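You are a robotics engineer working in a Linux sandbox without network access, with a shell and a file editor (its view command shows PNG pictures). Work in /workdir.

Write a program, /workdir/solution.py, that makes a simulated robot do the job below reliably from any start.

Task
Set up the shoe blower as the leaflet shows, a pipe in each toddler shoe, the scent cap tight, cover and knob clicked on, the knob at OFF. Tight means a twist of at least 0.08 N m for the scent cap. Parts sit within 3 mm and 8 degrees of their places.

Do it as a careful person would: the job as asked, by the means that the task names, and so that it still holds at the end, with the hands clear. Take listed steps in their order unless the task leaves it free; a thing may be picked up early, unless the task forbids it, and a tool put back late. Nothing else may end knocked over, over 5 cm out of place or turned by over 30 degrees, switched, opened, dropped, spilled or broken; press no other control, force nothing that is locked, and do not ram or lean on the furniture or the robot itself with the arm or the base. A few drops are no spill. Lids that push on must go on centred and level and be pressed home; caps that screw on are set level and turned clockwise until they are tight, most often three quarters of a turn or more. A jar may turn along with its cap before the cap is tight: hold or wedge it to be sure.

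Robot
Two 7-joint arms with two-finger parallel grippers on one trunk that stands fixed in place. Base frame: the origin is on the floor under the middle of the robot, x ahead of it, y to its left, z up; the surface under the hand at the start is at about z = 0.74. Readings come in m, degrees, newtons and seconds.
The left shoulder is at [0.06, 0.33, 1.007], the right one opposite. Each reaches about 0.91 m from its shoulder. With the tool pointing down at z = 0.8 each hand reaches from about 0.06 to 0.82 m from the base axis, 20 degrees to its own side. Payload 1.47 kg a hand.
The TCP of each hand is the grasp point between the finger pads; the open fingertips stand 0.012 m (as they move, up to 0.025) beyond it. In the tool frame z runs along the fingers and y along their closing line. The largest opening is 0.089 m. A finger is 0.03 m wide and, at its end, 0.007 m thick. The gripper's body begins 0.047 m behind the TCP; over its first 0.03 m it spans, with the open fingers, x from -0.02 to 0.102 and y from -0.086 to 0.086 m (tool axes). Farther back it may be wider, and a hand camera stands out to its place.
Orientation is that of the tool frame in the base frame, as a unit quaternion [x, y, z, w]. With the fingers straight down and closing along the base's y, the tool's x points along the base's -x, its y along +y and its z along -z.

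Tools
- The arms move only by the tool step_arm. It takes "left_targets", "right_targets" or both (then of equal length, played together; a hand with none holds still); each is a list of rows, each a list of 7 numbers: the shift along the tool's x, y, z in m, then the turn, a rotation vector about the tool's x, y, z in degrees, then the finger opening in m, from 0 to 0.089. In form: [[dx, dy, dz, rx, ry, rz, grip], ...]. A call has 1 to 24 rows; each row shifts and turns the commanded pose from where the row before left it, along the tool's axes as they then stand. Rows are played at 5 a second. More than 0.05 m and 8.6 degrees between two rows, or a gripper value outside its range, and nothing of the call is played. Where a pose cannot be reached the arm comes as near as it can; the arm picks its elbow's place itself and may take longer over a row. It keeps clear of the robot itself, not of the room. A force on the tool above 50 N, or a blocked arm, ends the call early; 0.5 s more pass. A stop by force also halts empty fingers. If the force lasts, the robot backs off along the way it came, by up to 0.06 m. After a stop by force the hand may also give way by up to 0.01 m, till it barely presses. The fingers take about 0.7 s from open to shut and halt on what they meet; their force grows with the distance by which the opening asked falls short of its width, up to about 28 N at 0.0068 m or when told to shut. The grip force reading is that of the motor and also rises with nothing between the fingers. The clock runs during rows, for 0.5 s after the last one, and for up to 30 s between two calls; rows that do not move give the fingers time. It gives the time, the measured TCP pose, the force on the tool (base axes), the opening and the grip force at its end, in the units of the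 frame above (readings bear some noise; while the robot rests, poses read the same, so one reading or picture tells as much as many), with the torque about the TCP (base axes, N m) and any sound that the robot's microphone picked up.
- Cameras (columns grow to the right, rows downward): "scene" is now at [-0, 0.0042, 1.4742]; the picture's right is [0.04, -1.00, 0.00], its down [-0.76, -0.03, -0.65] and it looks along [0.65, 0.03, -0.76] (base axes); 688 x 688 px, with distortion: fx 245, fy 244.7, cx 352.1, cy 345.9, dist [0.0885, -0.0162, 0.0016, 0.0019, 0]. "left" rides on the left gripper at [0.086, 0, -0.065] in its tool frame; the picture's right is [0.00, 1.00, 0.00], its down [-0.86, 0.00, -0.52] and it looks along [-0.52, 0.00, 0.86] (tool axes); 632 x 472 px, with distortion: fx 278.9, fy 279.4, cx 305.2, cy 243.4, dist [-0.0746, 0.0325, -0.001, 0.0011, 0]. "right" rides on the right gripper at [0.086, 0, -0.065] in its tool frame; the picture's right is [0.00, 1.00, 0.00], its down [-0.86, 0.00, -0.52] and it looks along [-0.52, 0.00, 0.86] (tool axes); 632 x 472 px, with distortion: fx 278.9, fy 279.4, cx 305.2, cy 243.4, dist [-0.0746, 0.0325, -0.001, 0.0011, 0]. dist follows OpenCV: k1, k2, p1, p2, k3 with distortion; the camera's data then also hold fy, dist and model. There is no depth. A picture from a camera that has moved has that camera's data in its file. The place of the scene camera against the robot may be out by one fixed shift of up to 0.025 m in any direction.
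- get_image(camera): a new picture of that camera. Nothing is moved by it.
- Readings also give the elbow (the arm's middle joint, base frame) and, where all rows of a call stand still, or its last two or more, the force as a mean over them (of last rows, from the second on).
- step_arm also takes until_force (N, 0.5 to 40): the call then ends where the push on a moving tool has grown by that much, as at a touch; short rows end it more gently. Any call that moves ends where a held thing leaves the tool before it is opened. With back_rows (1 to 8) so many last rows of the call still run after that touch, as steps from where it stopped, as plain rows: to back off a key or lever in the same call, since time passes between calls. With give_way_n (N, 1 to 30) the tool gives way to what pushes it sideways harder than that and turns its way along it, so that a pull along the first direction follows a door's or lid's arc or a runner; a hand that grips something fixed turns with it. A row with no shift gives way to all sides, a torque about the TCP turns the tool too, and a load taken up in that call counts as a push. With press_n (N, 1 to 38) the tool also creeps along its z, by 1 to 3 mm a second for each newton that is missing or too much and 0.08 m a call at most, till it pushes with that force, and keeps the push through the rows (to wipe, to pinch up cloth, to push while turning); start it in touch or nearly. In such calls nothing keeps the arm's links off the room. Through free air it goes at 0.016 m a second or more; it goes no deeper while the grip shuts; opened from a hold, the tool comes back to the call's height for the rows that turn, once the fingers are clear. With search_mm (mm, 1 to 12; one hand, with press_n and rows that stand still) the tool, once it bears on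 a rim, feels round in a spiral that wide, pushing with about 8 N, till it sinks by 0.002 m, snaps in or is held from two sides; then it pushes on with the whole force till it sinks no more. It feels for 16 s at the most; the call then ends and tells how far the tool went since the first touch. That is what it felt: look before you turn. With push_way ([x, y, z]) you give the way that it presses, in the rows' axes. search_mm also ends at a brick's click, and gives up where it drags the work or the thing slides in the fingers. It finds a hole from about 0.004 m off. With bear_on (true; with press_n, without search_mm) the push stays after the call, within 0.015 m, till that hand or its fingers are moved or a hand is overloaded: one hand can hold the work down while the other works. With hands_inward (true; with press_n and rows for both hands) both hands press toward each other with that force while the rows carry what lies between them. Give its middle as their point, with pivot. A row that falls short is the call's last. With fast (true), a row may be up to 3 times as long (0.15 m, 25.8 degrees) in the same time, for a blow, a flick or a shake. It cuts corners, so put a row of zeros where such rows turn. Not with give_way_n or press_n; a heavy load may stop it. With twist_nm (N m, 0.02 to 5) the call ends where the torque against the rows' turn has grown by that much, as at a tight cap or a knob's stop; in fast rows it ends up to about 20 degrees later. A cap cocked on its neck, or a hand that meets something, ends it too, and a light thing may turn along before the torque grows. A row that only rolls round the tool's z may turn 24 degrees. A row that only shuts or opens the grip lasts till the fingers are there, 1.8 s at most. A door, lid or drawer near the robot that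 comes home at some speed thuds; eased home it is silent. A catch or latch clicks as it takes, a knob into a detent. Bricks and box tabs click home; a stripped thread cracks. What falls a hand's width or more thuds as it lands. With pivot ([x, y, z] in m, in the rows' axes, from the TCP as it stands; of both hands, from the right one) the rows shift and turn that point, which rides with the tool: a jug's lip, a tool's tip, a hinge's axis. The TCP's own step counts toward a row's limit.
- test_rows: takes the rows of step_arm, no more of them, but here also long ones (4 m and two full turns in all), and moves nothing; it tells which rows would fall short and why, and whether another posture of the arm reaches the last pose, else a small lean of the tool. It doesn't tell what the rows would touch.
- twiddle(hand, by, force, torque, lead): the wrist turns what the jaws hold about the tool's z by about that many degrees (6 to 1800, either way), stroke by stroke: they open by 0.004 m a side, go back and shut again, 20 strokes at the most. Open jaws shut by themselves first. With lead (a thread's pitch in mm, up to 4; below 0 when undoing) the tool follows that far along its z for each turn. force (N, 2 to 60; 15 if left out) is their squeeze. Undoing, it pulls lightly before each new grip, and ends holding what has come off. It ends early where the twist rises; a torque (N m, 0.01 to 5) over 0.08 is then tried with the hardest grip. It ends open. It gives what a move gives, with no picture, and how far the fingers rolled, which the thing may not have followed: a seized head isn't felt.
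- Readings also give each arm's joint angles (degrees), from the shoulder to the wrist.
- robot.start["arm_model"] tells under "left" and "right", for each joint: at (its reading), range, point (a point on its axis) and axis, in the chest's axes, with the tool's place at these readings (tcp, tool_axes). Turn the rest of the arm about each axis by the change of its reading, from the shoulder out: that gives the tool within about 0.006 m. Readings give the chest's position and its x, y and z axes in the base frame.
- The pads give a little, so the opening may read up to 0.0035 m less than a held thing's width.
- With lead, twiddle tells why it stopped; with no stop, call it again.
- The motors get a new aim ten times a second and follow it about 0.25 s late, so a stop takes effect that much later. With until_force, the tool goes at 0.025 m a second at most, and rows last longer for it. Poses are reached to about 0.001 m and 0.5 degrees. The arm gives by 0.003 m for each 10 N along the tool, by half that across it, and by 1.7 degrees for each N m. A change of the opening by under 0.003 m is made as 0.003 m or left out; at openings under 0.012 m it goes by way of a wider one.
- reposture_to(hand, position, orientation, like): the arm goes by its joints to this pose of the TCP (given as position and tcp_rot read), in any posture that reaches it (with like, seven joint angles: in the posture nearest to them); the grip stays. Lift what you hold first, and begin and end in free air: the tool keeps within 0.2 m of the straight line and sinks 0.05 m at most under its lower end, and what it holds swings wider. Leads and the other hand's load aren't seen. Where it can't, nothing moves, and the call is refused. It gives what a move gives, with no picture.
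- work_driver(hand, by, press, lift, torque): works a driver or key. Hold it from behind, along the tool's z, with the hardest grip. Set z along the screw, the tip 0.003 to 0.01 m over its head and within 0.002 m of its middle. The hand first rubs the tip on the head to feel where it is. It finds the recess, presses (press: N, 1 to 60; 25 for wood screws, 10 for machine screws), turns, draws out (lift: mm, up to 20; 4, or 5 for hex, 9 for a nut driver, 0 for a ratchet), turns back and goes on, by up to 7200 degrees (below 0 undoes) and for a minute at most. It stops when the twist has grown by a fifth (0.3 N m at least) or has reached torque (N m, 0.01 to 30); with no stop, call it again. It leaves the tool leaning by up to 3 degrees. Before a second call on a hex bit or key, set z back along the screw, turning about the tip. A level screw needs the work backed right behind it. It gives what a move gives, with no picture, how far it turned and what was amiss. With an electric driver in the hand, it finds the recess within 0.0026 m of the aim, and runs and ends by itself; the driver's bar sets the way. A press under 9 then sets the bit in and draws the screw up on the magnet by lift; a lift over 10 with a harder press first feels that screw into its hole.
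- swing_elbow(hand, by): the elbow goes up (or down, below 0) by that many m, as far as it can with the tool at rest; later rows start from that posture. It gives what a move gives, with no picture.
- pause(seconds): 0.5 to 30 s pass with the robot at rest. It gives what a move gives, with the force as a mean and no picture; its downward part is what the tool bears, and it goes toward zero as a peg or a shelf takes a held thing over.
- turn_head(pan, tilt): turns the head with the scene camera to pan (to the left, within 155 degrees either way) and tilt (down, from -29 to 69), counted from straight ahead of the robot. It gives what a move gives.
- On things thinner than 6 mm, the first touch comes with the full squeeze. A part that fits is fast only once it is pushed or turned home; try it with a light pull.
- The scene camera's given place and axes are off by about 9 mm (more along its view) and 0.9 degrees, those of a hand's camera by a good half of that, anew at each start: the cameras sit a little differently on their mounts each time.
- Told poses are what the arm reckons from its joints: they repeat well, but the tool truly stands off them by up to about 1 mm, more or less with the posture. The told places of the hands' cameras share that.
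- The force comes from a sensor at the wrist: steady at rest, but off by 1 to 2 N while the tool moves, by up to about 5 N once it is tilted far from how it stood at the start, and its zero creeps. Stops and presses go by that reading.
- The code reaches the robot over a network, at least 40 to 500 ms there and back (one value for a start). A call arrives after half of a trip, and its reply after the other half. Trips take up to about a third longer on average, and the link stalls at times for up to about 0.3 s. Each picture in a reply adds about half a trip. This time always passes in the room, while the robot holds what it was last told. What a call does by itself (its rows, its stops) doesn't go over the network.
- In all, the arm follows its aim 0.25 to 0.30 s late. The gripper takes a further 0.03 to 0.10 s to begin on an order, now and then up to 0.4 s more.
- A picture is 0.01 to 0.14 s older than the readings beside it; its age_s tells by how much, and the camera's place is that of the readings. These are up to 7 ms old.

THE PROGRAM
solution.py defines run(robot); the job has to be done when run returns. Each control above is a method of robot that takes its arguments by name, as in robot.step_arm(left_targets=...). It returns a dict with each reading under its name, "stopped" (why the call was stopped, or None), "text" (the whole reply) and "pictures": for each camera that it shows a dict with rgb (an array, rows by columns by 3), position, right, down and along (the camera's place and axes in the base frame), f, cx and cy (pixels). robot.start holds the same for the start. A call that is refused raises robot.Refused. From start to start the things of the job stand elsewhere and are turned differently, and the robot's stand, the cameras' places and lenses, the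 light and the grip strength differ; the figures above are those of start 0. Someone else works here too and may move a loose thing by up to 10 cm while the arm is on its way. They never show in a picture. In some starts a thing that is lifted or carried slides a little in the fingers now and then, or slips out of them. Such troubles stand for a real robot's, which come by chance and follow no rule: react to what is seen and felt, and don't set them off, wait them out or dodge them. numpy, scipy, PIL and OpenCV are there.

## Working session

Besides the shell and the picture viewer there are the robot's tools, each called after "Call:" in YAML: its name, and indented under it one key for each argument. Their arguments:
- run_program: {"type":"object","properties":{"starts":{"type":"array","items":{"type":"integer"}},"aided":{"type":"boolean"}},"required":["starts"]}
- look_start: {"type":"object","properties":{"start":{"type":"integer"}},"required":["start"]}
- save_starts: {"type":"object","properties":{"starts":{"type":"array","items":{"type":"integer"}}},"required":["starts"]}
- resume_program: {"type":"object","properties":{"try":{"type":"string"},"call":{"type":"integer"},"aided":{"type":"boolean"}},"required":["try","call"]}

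Start 0 reads:
time_s: 0.0
left_position: [0.3834, 0.0793, 1.0933]
left_tcp_rot: [0.0, 1.0, 0.0, 0.0]
left_wrist_force: [0.0, 0.0, 0.0]
left_torque: [0.0, 0.0, 0.0]
left_gripper_width: 0.0889
left_gripper_force: 0.1
left_joint angles: [39.8, -13.3, -1.7, 110.2, -0.4, 83.1, -141.8]
left_elbow: [0.0478, 0.342, 1.304]
right_position: [0.401, -0.2319, 1.0654]
right_tcp_rot: [0.0, 1.0, 0.0, 0.001]
right_wrist_force: [0.0, 0.0, 0.0]
right_torque: [0.0, 0.0, 0.0]
right_gripper_width: 0.0889
right_gripper_force: 0.1
right_joint angles: [76.4, -37.7, -43.6, 122.9, -25.1, 86.6, -139.1]
right_elbow: [0.06, -0.4841, 1.262]
chest position: [-0.0001, -0.0, 1.0071]
chest axes: [[1.0, 0.0004, 0.0], [-0.0004, 1.0, 0.0], [0.0, 0.0, 1.0]]
head pan, tilt: [2.3, 49.4]
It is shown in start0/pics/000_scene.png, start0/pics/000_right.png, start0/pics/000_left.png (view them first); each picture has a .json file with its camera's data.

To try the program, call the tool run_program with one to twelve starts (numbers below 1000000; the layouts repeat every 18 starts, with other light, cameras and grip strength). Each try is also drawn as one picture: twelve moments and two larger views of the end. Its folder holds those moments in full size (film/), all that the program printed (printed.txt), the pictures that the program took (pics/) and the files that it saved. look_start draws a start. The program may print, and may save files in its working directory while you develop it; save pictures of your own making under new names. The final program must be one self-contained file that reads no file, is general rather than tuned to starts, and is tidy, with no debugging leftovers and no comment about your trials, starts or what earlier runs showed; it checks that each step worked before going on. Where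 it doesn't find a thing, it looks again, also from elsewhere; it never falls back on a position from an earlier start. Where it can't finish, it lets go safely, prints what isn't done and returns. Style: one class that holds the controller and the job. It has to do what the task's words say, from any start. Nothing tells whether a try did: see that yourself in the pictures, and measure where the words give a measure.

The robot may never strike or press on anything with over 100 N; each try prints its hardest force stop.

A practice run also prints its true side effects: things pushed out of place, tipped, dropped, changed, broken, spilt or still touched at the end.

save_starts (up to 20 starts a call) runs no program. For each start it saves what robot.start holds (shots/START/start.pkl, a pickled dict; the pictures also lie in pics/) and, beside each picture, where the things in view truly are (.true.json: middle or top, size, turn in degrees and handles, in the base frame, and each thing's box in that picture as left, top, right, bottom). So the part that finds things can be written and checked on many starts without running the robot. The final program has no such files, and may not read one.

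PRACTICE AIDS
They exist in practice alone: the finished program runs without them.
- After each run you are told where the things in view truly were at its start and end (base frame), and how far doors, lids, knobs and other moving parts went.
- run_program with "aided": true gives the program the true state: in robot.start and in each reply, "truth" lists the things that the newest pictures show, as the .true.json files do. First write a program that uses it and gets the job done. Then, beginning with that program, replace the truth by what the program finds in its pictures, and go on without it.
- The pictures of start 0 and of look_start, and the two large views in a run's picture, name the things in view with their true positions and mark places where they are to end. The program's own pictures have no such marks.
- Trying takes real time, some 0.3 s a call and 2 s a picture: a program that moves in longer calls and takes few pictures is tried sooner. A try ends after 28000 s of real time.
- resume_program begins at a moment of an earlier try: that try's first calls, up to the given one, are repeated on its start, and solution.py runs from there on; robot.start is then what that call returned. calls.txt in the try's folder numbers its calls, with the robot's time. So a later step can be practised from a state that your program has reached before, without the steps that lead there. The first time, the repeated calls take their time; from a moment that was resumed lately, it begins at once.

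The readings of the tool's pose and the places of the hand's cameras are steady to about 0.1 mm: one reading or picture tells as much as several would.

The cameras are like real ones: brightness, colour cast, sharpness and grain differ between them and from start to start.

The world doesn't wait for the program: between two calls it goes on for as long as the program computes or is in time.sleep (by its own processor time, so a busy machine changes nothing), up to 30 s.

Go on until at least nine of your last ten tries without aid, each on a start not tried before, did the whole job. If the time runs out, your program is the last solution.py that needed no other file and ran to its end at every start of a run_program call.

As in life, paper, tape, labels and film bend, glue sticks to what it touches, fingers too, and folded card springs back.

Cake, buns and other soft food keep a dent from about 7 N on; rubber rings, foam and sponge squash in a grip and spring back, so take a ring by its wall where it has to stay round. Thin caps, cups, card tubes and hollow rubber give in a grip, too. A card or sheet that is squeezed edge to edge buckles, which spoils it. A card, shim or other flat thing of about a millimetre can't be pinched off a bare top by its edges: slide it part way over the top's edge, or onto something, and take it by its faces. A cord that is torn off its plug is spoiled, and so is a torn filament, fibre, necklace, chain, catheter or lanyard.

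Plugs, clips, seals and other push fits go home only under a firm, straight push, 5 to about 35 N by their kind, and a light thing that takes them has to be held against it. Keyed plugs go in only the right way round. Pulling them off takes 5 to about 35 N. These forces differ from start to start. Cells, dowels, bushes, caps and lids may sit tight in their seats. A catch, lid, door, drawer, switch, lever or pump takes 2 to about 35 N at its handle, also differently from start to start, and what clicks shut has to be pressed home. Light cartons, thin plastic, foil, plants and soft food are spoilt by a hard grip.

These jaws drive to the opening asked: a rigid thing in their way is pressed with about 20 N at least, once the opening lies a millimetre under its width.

```bash
cd /workdir; ls -laR . | head -60; cat start0/pics/*.json; nproc; free -g; python3 -c "import cv2, scipy, numpy; print(cv2.__version__, scipy.__version__, numpy.__version__)"; pip list 2>/dev/null
```

```text
.:
total 16
drwxr-xr-x  4 agent agent 4096 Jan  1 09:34 .
drwxr-xr-x 22 root  root  4096 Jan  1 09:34 ..
drwxr-xr-x  2 agent agent 4096 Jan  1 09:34 pics
drwxr-xr-x  3 agent agent 4096 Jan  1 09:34 start0

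./pics:
total 8
drwxr-xr-x 2 agent agent 4096 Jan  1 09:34 .
drwxr-xr-x 4 agent agent 4096 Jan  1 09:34 ..

./start0:
total 12
drwxr-xr-x 3 agent agent 4096 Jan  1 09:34 .
drwxr-xr-x 4 agent agent 4096 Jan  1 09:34 ..
drwxr-xr-x 2 agent agent 4096 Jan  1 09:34 pics

./start0/pics:
total 1524
drwxr-xr-x 2 agent agent   4096 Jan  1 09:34 .
drwxr-xr-x 3 agent agent   4096 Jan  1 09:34 ..
-rw-r--r-- 1 agent agent    275 Jan  1  1970 000_left.json
-rw-r--r-- 1 agent agent 456862 Jan  1  1970 000_left.png
-rw-r--r-- 1 agent agent    275 Jan  1  1970 000_right.json
-rw-r--r-- 1 agent agent 419327 Jan  1  1970 000_right.png
-rw-r--r-- 1 agent agent    273 Jan  1  1970 000_scene.json
-rw-r--r-- 1 agent agent 656232 Jan  1  1970 000_scene.png
{"position": [0.2969, 0.0794, 1.1575], "right": [-0.0008, 1.0, -0.0018], "down": [0.8559, 0.0016, 0.5173], "along": [0.5173, -0.0011, -0.8559], "f": 278.9, "cx": 305.2, "cy": 243.4, "fy": 279.4, "dist": [-0.0746, 0.0325, -0.001, 0.0011, 0], "model": "radial", "age_s": 0.038}{"position": [0.3134, -0.2318, 1.1295], "right": [0.0005, 1.0, -0.0016], "down": [0.8552, 0.0005, 0.5182], "along": [0.5182, -0.0016, -0.8552], "f": 278.9, "cx": 305.2, "cy": 243.4, "fy": 279.4, "dist": [-0.0746, 0.0325, -0.001, 0.0011, 0], "model": "radial", "age_s": 0.044}{"position": [-0.0, 0.0042, 1.4742], "right": [0.0413, -0.9991, 0.0], "down": [-0.7589, -0.0314, -0.6505], "along": [0.6499, 0.0269, -0.7595], "f": 245.0, "cx": 352.1, "cy": 345.9, "fy": 244.7, "dist": [0.0885, -0.0162, 0.0016, 0.0019, 0], "model": "radial", "age_s": 0.03}2
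               total        used        free      shared  buff/cache   available
Mem:               3           0           3           0           0           3
Swap:              0           0           0
4.12.0 1.16.1 2.3.5
```

View /workdir/start0/pics/000_scene.png

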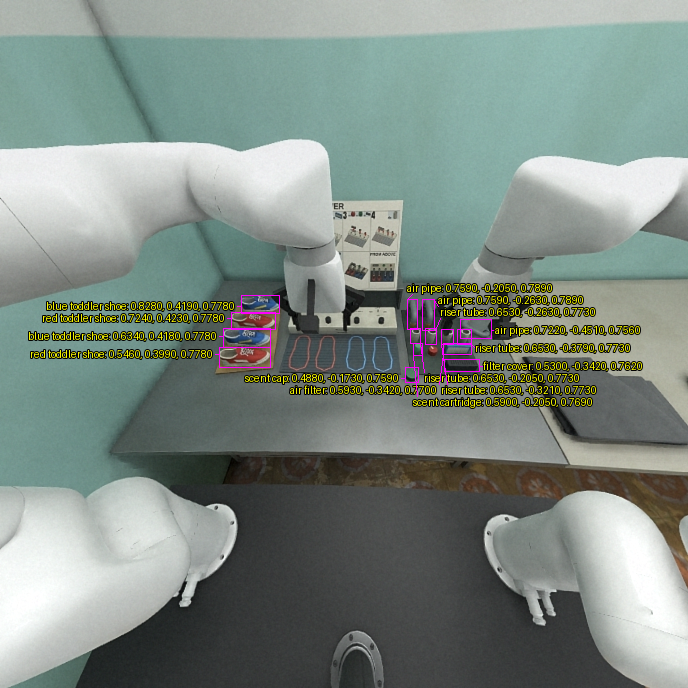

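View /workdir/start0/pics/000_right.png

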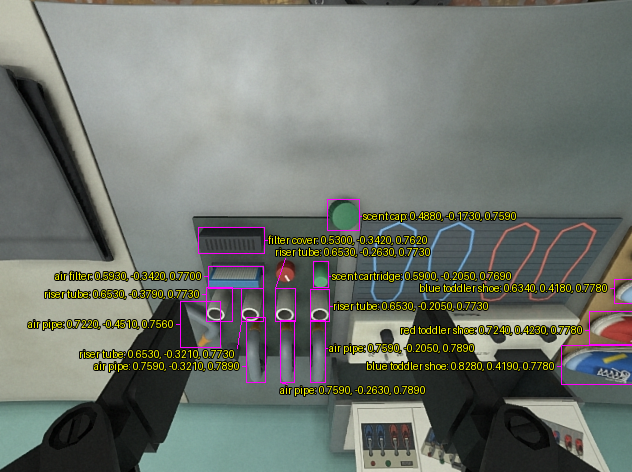

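View /workdir/start0/pics/000_left.png

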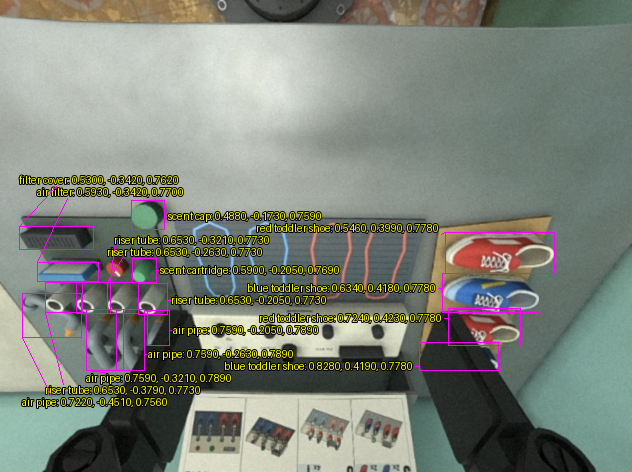

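Call:
save_starts:
  starts: [0,1,2,3,4,5,6,7,8,9,10,11,12,13,14,15,16,17]

```text
shots/0: start.pkl, pics/000_scene.true.json, pics/000_right.true.json, pics/000_left.true.json
shots/1: start.pkl, pics/000_scene.true.json, pics/000_right.true.json, pics/000_left.true.json
shots/2: start.pkl, pics/000_scene.true.json, pics/000_right.true.json, pics/000_left.true.json
shots/3: start.pkl, pics/000_scene.true.json, pics/000_right.true.json, pics/000_left.true.json
shots/4: start.pkl, pics/000_scene.true.json, pics/000_right.true.json, pics/000_left.true.json
shots/5: start.pkl, pics/000_scene.true.json, pics/000_right.true.json, pics/000_left.true.json
shots/6: start.pkl, pics/000_scene.true.json, pics/000_right.true.json, pics/000_left.true.json
shots/7: start.pkl, pics/000_scene.true.json, pics/000_right.true.json, pics/000_left.true.json
shots/8: start.pkl, pics/000_scene.true.json, pics/000_right.true.json, pics/000_left.true.json
shots/9: start.pkl, pics/000_scene.true.json, pics/000_right.true.json, pics/000_left.true.json
shots/10: start.pkl, pics/000_scene.true.json, pics/000_right.true.json, pics/000_left.true.json
shots/11: start.pkl, pics/000_scene.true.json, pics/000_right.true.json, pics/000_left.true.json
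shots/12: start.pkl, pics/000_scene.true.json, pics/000_right.true.json, pics/000_left.true.json
shots/13: start.pkl, pics/000_scene.true.json, pics/000_right.true.json, pics/000_left.true.json
shots/14: start.pkl, pics/000_scene.true.json, pics/000_right.true.json, pics/000_left.true.json
shots/15: start.pkl, pics/000_scene.true.json, pics/000_right.true.json, pics/000_left.true.json
shots/16: start.pkl, pics/000_scene.true.json, pics/000_right.true.json, pics/000_left.true.json
shots/17: start.pkl, pics/000_scene.true.json, pics/000_right.true.json, pics/000_left.true.json
```

Call:
look_start:
  start: 1

```text
time_s: 0.0
left_position: [0.3801, 0.0934, 1.0609]
left_tcp_rot: [0.002, 1.0, 0.0, 0.001]
left_wrist_force: [0.0, 0.0, 0.0]
left_torque: [0.0, 0.0, 0.0]
left_gripper_width: 0.0889
left_gripper_force: 0.0
left_joint angles: [50.3, -16.2, -11.9, 117.8, -3.4, 78.0, -140.6]
left_elbow: [0.047, 0.362, 1.303]
right_position: [0.3963, -0.2402, 1.0759]
right_tcp_rot: [0.001, 1.0, 0.0, 0.003]
right_wrist_force: [0.0, 0.0, 0.0]
right_torque: [0.0, 0.0, 0.0]
right_gripper_width: 0.0889
right_gripper_force: 0.0
right_joint angles: [76.1, -39.5, -42.7, 122.2, -25.7, 89.0, -138.8]
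right_elbow: [0.057, -0.491, 1.2579]
chest position: [-0.0002, -0.0001, 1.0069]
chest axes: [[1.0, 0.0004, 0.0], [-0.0004, 1.0, 0.0], [0.0, 0.0, 1.0]]
head pan, tilt: [4.0, 48.8]
pictures: runs/002_start1/pics/000_scene.png, runs/002_start1/pics/000_right.png, runs/002_start1/pics/000_left.png
```

```bash
cd /workdir; ls -R shots/0; python3 -c "
import json,pickle
for n in ['scene','left','right']:
    d=json.load(open(f'shots/0/pics/000_{n}.true.json'))
    print(n, type(d))
    if isinstance(d,dict):
        for k,v in d.items():
            if isinstance(v,list):
                for t in v: print('  ',k,t)
            else: print(k,v)
    else:
        for t in d: print('  ',t)
s=pickle.load(open('shots/0/start.pkl','rb'))
for k,v in s.items():
    if k!='pictures': print(k,':',v)
print({k:{a:(b if a!='rgb' else b.shape) for a,b in v.items()} for k,v in s['pictures'].items()})
"
```

```text
shots/0:
pics
start.pkl

shots/0/pics:
000_left.json
000_left.png
000_left.true.json
000_right.json
000_right.png
000_right.true.json
000_scene.json
000_scene.png
000_scene.true.json
scene <class 'dict'>
time_s 0.0
   things {'name': 'riser tube', 'centre': [0.653, -0.205, 0.773], 'size': [0.03, 0.03, 0.05], 'yaw': -90.0, 'tilt': 0, 'foot_top_z': [0.748, 0.798], 'box': [410, 328, 420, 343]}
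   things {'name': 'air pipe', 'centre': [0.759, -0.205, 0.789], 'size': [0.028, 0.11, 0.082], 'yaw': -90.0, 'tilt': 0, 'foot_top_z': [0.748, 0.829], 'box': [407, 299, 417, 329]}
   things {'name': 'riser tube', 'centre': [0.653, -0.263, 0.773], 'size': [0.03, 0.03, 0.05], 'yaw': -90.0, 'tilt': 0, 'foot_top_z': [0.748, 0.798], 'box': [425, 328, 436, 344]}
   things {'name': 'air pipe', 'centre': [0.759, -0.263, 0.789], 'size': [0.028, 0.11, 0.082], 'yaw': -90.0, 'tilt': 0, 'foot_top_z': [0.748, 0.829], 'box': [422, 299, 434, 330]}
   things {'name': 'riser tube', 'centre': [0.653, -0.321, 0.773], 'size': [0.03, 0.03, 0.05], 'yaw': -90.0, 'tilt': 0, 'foot_top_z': [0.748, 0.798], 'box': [441, 329, 453, 344]}
   things {'name': 'air pipe', 'centre': [0.759, -0.321, 0.789], 'size': [0.028, 0.11, 0.082], 'yaw': -90.0, 'tilt': 0, 'foot_top_z': [0.748, 0.829]}
   things {'name': 'riser tube', 'centre': [0.653, -0.379, 0.773], 'size': [0.03, 0.03, 0.05], 'yaw': -90.0, 'tilt': 0, 'foot_top_z': [0.748, 0.798], 'box': [457, 329, 471, 344]}
   things {'name': 'air pipe', 'centre': [0.722, -0.451, 0.756], 'size': [0.028, 0.11, 0.082], 'yaw': 90.0, 'tilt': 88, 'foot_top_z': [0.738, 0.774], 'box': [460, 319, 491, 338]}
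   things {'name': 'air filter', 'centre': [0.593, -0.342, 0.77], 'size': [0.08, 0.014, 0.045], 'yaw': -90.0, 'tilt': 0, 'foot_top_z': [0.748, 0.793], 'box': [443, 343, 471, 354]}
   things {'name': 'scent cartridge', 'centre': [0.59, -0.205, 0.769], 'size': [0.024, 0.024, 0.042], 'yaw': -90.0, 'tilt': 0, 'foot_top_z': [0.748, 0.79], 'box': [413, 343, 422, 355]}
   things {'name': 'red toddler shoe', 'centre': [0.546, 0.399, 0.778], 'size': [0.156, 0.058, 0.06], 'yaw': -78.0, 'tilt': 0, 'foot_top_z': [0.748, 0.808], 'box': [219, 347, 270, 367]}
   things {'name': 'red toddler shoe', 'centre': [0.724, 0.423, 0.778], 'size': [0.156, 0.058, 0.06], 'yaw': -84.0, 'tilt': 0, 'foot_top_z': [0.748, 0.808], 'box': [231, 312, 275, 329]}
   things {'name': 'blue toddler shoe', 'centre': [0.634, 0.418, 0.778], 'size': [0.156, 0.058, 0.06], 'yaw': -85.0, 'tilt': 0, 'foot_top_z': [0.748, 0.808], 'box': [223, 328, 270, 347]}
   things {'name': 'blue toddler shoe', 'centre': [0.828, 0.419, 0.778], 'size': [0.156, 0.058, 0.06], 'yaw': -79.0, 'tilt': 0, 'foot_top_z': [0.748, 0.808], 'box': [241, 295, 279, 313]}
   things {'name': 'filter cover', 'centre': [0.53, -0.342, 0.762], 'size': [0.094, 0.028, 0.029], 'yaw': -90.0, 'tilt': 0, 'foot_top_z': [0.748, 0.777], 'box': [444, 359, 479, 371]}
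   things {'name': 'scent cap', 'centre': [0.488, -0.173, 0.759], 'size': [0.04, 0.04, 0.03], 'yaw': -176.0, 'tilt': 13, 'foot_top_z': [0.738, 0.78], 'box': [405, 367, 418, 382]}
left <class 'dict'>
time_s 0.0
   things {'name': 'riser tube', 'centre': [0.653, -0.205, 0.773], 'size': [0.03, 0.03, 0.05], 'yaw': -90.0, 'tilt': 0, 'foot_top_z': [0.748, 0.798], 'box': [138, 283, 167, 314]}
   things {'name': 'air pipe', 'centre': [0.759, -0.205, 0.789], 'size': [0.028, 0.11, 0.082], 'yaw': -90.0, 'tilt': 0, 'foot_top_z': [0.748, 0.829], 'box': [147, 310, 169, 345]}
   things {'name': 'riser tube', 'centre': [0.653, -0.263, 0.773], 'size': [0.03, 0.03, 0.05], 'yaw': -90.0, 'tilt': 0, 'foot_top_z': [0.748, 0.798], 'box': [107, 282, 138, 313]}
   things {'name': 'air pipe', 'centre': [0.759, -0.263, 0.789], 'size': [0.028, 0.11, 0.082], 'yaw': -90.0, 'tilt': 0, 'foot_top_z': [0.748, 0.829], 'box': [116, 309, 144, 370]}
   things {'name': 'riser tube', 'centre': [0.653, -0.321, 0.773], 'size': [0.03, 0.03, 0.05], 'yaw': -90.0, 'tilt': 0, 'foot_top_z': [0.748, 0.798], 'box': [76, 282, 110, 313]}
   things {'name': 'air pipe', 'centre': [0.759, -0.321, 0.789], 'size': [0.028, 0.11, 0.082], 'yaw': -90.0, 'tilt': 0, 'foot_top_z': [0.748, 0.829], 'box': [86, 309, 123, 370]}
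   things {'name': 'riser tube', 'centre': [0.653, -0.379, 0.773], 'size': [0.03, 0.03, 0.05], 'yaw': -90.0, 'tilt': 0, 'foot_top_z': [0.748, 0.798], 'box': [45, 282, 82, 312]}
   things {'name': 'air pipe', 'centre': [0.722, -0.451, 0.756], 'size': [0.028, 0.11, 0.082], 'yaw': 90.0, 'tilt': 88, 'foot_top_z': [0.738, 0.774], 'box': [22, 293, 81, 337]}
   things {'name': 'air filter', 'centre': [0.593, -0.342, 0.77], 'size': [0.08, 0.014, 0.045], 'yaw': -90.0, 'tilt': 0, 'foot_top_z': [0.748, 0.793], 'box': [37, 262, 98, 281]}
   things {'name': 'scent cartridge', 'centre': [0.59, -0.205, 0.769], 'size': [0.024, 0.024, 0.042], 'yaw': -90.0, 'tilt': 0, 'foot_top_z': [0.748, 0.79], 'box': [132, 258, 156, 282]}
   things {'name': 'red toddler shoe', 'centre': [0.546, 0.399, 0.778], 'size': [0.156, 0.058, 0.06], 'yaw': -78.0, 'tilt': 0, 'foot_top_z': [0.748, 0.808], 'box': [445, 232, 554, 273]}
   things {'name': 'red toddler shoe', 'centre': [0.724, 0.423, 0.778], 'size': [0.156, 0.058, 0.06], 'yaw': -84.0, 'tilt': 0, 'foot_top_z': [0.748, 0.808], 'box': [448, 308, 520, 345]}
   things {'name': 'blue toddler shoe', 'centre': [0.634, 0.418, 0.778], 'size': [0.156, 0.058, 0.06], 'yaw': -85.0, 'tilt': 0, 'foot_top_z': [0.748, 0.808], 'box': [442, 273, 539, 312]}
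   things {'name': 'blue toddler shoe', 'centre': [0.828, 0.419, 0.778], 'size': [0.156, 0.058, 0.06], 'yaw': -79.0, 'tilt': 0, 'foot_top_z': [0.748, 0.808], 'box': [419, 342, 498, 370]}
   things {'name': 'filter cover', 'centre': [0.53, -0.342, 0.762], 'size': [0.094, 0.028, 0.029], 'yaw': -90.0, 'tilt': 0, 'foot_top_z': [0.748, 0.777], 'box': [19, 226, 93, 249]}
   things {'name': 'scent cap', 'centre': [0.488, -0.173, 0.759], 'size': [0.04, 0.04, 0.03], 'yaw': -176.0, 'tilt': 13, 'foot_top_z': [0.738, 0.78], 'box': [131, 200, 164, 229]}
right <class 'dict'>
time_s 0.0
   things {'name': 'riser tube', 'centre': [0.653, -0.205, 0.773], 'size': [0.03, 0.03, 0.05], 'yaw': -90.0, 'tilt': 0, 'foot_top_z': [0.748, 0.798], 'box': [310, 289, 329, 321]}
   things {'name': 'air pipe', 'centre': [0.759, -0.205, 0.789], 'size': [0.028, 0.11, 0.082], 'yaw': -90.0, 'tilt': 0, 'foot_top_z': [0.748, 0.829], 'box': [310, 320, 325, 382]}
   things {'name': 'riser tube', 'centre': [0.653, -0.263, 0.773], 'size': [0.03, 0.03, 0.05], 'yaw': -90.0, 'tilt': 0, 'foot_top_z': [0.748, 0.798], 'box': [275, 288, 295, 321]}
   things {'name': 'air pipe', 'centre': [0.759, -0.263, 0.789], 'size': [0.028, 0.11, 0.082], 'yaw': -90.0, 'tilt': 0, 'foot_top_z': [0.748, 0.829], 'box': [280, 320, 294, 382]}
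   things {'name': 'riser tube', 'centre': [0.653, -0.321, 0.773], 'size': [0.03, 0.03, 0.05], 'yaw': -90.0, 'tilt': 0, 'foot_top_z': [0.748, 0.798], 'box': [241, 288, 263, 321]}
   things {'name': 'air pipe', 'centre': [0.759, -0.321, 0.789], 'size': [0.028, 0.11, 0.082], 'yaw': -90.0, 'tilt': 0, 'foot_top_z': [0.748, 0.829], 'box': [246, 317, 265, 382]}
   things {'name': 'riser tube', 'centre': [0.653, -0.379, 0.773], 'size': [0.03, 0.03, 0.05], 'yaw': -90.0, 'tilt': 0, 'foot_top_z': [0.748, 0.798], 'box': [206, 287, 232, 321]}
   things {'name': 'air pipe', 'centre': [0.722, -0.451, 0.756], 'size': [0.028, 0.11, 0.082], 'yaw': 90.0, 'tilt': 88, 'foot_top_z': [0.738, 0.774], 'box': [180, 301, 220, 347]}
   things {'name': 'air filter', 'centre': [0.593, -0.342, 0.77], 'size': [0.08, 0.014, 0.045], 'yaw': -90.0, 'tilt': 0, 'foot_top_z': [0.748, 0.793], 'box': [208, 266, 263, 288]}
   things {'name': 'scent cartridge', 'centre': [0.59, -0.205, 0.769], 'size': [0.024, 0.024, 0.042], 'yaw': -90.0, 'tilt': 0, 'foot_top_z': [0.748, 0.79], 'box': [313, 261, 328, 287]}
   things {'name': 'red toddler shoe', 'centre': [0.546, 0.399, 0.778], 'size': [0.156, 0.058, 0.06], 'yaw': -78.0, 'tilt': 0, 'foot_top_z': [0.748, 0.808]}
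   things {'name': 'red toddler shoe', 'centre': [0.724, 0.423, 0.778], 'size': [0.156, 0.058, 0.06], 'yaw': -84.0, 'tilt': 0, 'foot_top_z': [0.748, 0.808], 'box': [589, 311, 634, 344]}
   things {'name': 'blue toddler shoe', 'centre': [0.634, 0.418, 0.778], 'size': [0.156, 0.058, 0.06], 'yaw': -85.0, 'tilt': 0, 'foot_top_z': [0.748, 0.808], 'box': [614, 279, 633, 303]}
   things {'name': 'blue toddler shoe', 'centre': [0.828, 0.419, 0.778], 'size': [0.156, 0.058, 0.06], 'yaw': -79.0, 'tilt': 0, 'foot_top_z': [0.748, 0.808], 'box': [561, 345, 635, 384]}
   things {'name': 'filter cover', 'centre': [0.53, -0.342, 0.762], 'size': [0.094, 0.028, 0.029], 'yaw': -90.0, 'tilt': 0, 'foot_top_z': [0.748, 0.777], 'box': [198, 227, 264, 253]}
   things {'name': 'scent cap', 'centre': [0.488, -0.173, 0.759], 'size': [0.04, 0.04, 0.03], 'yaw': -176.0, 'tilt': 13, 'foot_top_z': [0.738, 0.78], 'box': [327, 199, 359, 230]}
stopped : None
text : time_s: 0.0
left_position: [0.3834, 0.0793, 1.0933]
left_tcp_rot: [0.0, 1.0, 0.0, 0.0]
left_wrist_force: [0.0, 0.0, 0.0]
left_torque: [0.0, 0.0, 0.0]
left_gripper_width: 0.0889
left_gripper_force: 0.1
left_joint angles: [39.8, -13.3, -1.7, 110.2, -0.4, 83.1, -141.8]
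left_elbow: [0.0478, 0.342, 1.304]
right_position: [0.401, -0.2319, 1.0654]
right_tcp_rot: [0.0, 1.0, 0.0, 0.001]
right_wrist_force: [0.0, 0.0, 0.0]
right_torque: [0.0, 0.0, 0.0]
right_gripper_width: 0.0889
right_gripper_force: 0.1
right_joint angles: [76.4, -37.7, -43.6, 122.9, -25.1, 86.6, -139.1]
right_elbow: [0.06, -0.4841, 1.262]
chest position: [-0.0001, -0.0, 1.0071]
chest axes: [[1.0, 0.0004, 0.0], [-0.0004, 1.0, 0.0], [0.0, 0.0, 1.0]]
head pan, tilt: [2.3, 49.4]
time_s : 0.0
left_position : [0.3834, 0.0793, 1.0933]
left_tcp_rot : [0.0, 1.0, 0.0, 0.0]
left_wrist_force : [0.0, 0.0, 0.0]
left_torque : [0.0, 0.0, 0.0]
left_gripper_width : 0.0889
left_gripper_force : 0.1
left_joint angles : [39.8, -13.3, -1.7, 110.2, -0.4, 83.1, -141.8]
left_elbow : [0.0478, 0.342, 1.304]
right_position : [0.401, -0.2319, 1.0654]
right_tcp_rot : [0.0, 1.0, 0.0, 0.001]
right_wrist_force : [0.0, 0.0, 0.0]
right_torque : [0.0, 0.0, 0.0]
right_gripper_width : 0.0889
right_gripper_force : 0.1
right_joint angles : [76.4, -37.7, -43.6, 122.9, -25.1, 86.6, -139.1]
right_elbow : [0.06, -0.4841, 1.262]
chest position : [-0.0001, -0.0, 1.0071]
chest axes : [[1.0, 0.0004, 0.0], [-0.0004, 1.0, 0.0], [0.0, 0.0, 1.0]]
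head pan, tilt : [2.3, 49.4]
arm_model : {'left': {'at': [39.79, -13.27, -1.73, 110.17, -0.39, 83.08, -141.83], 'range': [[-175.0, 175.0], [-116.0, 118.0], [-175.0, 175.0], [-3.0, 181.0], [-175.0, 175.0], [-95.0, 178.0], [-175.0, 175.0]], 'point': [[0.06, 0.33, 0.0], [0.06, 0.33, 0.0], [0.0083, 0.373, 0.2852], [0.0486, 0.3416, 0.2972], [0.3236, 0.1262, 0.333], [0.3236, 0.1262, 0.333], [0.3834, 0.0792, 0.236]], 'axis': [[0.0, 0.0, -1.0], [0.6399, 0.7684, 0.0], [0.1764, -0.1469, -0.9733], [0.6171, 0.7869, -0.0069], [-0.7807, 0.6133, 0.1202], [0.6178, 0.7864, -0.0002], [-0.0001, 0.0003, 1.0]], 'slides': [False, False, False, False, False, False, False], 'tcp': [0.3834, 0.0792, 0.0862], 'tool_axes': [[-1.0, -0.0003, -0.0001], [-0.0003, 1.0, -0.0003], [0.0001, -0.0003, -1.0]]}, 'right': {'at': [76.37, -37.74, -43.65, 122.92, -25.08, 86.63, -139.05], 'range': [[-175.0, 175.0], [-116.0, 118.0], [-175.0, 175.0], [-3.0, 181.0], [-175.0, 175.0], [-95.0, 178.0], [-175.0, 175.0]], 'point': [[0.06, -0.33, 0.0], [0.06, -0.33, 0.0], [0.0177, -0.5043, 0.2317], [0.06, -0.4836, 0.255], [0.3431, -0.2819, 0.3052], [0.3431, -0.2819, 0.3052], [0.4006, -0.2322, 0.2082]], 'axis': [[0.0, 0.0, 1.0], [-0.9718, 0.2357, 0.0], [-0.1443, -0.5948, 0.7908], [-0.5745, 0.701, 0.4225], [0.7547, 0.6535, -0.0581], [-0.6547, 0.7559, -0.0009], [0.0012, -0.0001, -1.0]], 'slides': [False, False, False, False, False, False, False], 'tcp': [0.4008, -0.2322, 0.0584], 'tool_axes': [[-1.0, 0.001, -0.0012], [0.001, 1.0, -0.0001], [0.0012, -0.0001, -1.0]]}}
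{'scene': {'position': array([-0.    ,  0.0042,  1.4742]), 'right': array([ 0.0413, -0.9991,  0.    ]), 'down': array([-0.7589, -0.0314, -0.6505]), 'along': array([ 0.6499,  0.0269, -0.7595]), 'f': 245.0, 'cx': 352.1, 'cy': 345.9, 'fy': 244.7, 'dist': array([ 0.0885, -0.0162,  0.0016,  0.0019,  0.    ]), 'model': 'radial', 'age_s': 0.03, 'rgb': (688, 688, 3)}, 'right': {'position': array([ 0.3134, -0.2318,  1.1295]), 'right': array([ 5.0e-04,  1.0e+00, -1.6e-03]), 'down': array([8.552e-01, 5.000e-04, 5.182e-01]), 'along': array([ 0.5182, -0.0016, -0.8552]), 'f': 278.9, 'cx': 305.2, 'cy': 243.4, 'fy': 279.4, 'dist': array([-0.0746,  0.0325, -0.001 ,  0.0011,  0.    ]), 'model': 'radial', 'age_s': 0.044, 'rgb': (472, 632, 3)}, 'left': {'position': array([0.2969, 0.0794, 1.1575]), 'right': array([-8.0e-04,  1.0e+00, -1.8e-03]), 'down': array([0.8559, 0.0016, 0.5173]), 'along': array([ 0.5173, -0.0011, -0.8559]), 'f': 278.9, 'cx': 305.2, 'cy': 243.4, 'fy': 279.4, 'dist': array([-0.0746,  0.0325, -0.001 ,  0.0011,  0.    ]), 'model': 'radial', 'age_s': 0.038, 'rgb': (472, 632, 3)}}
```

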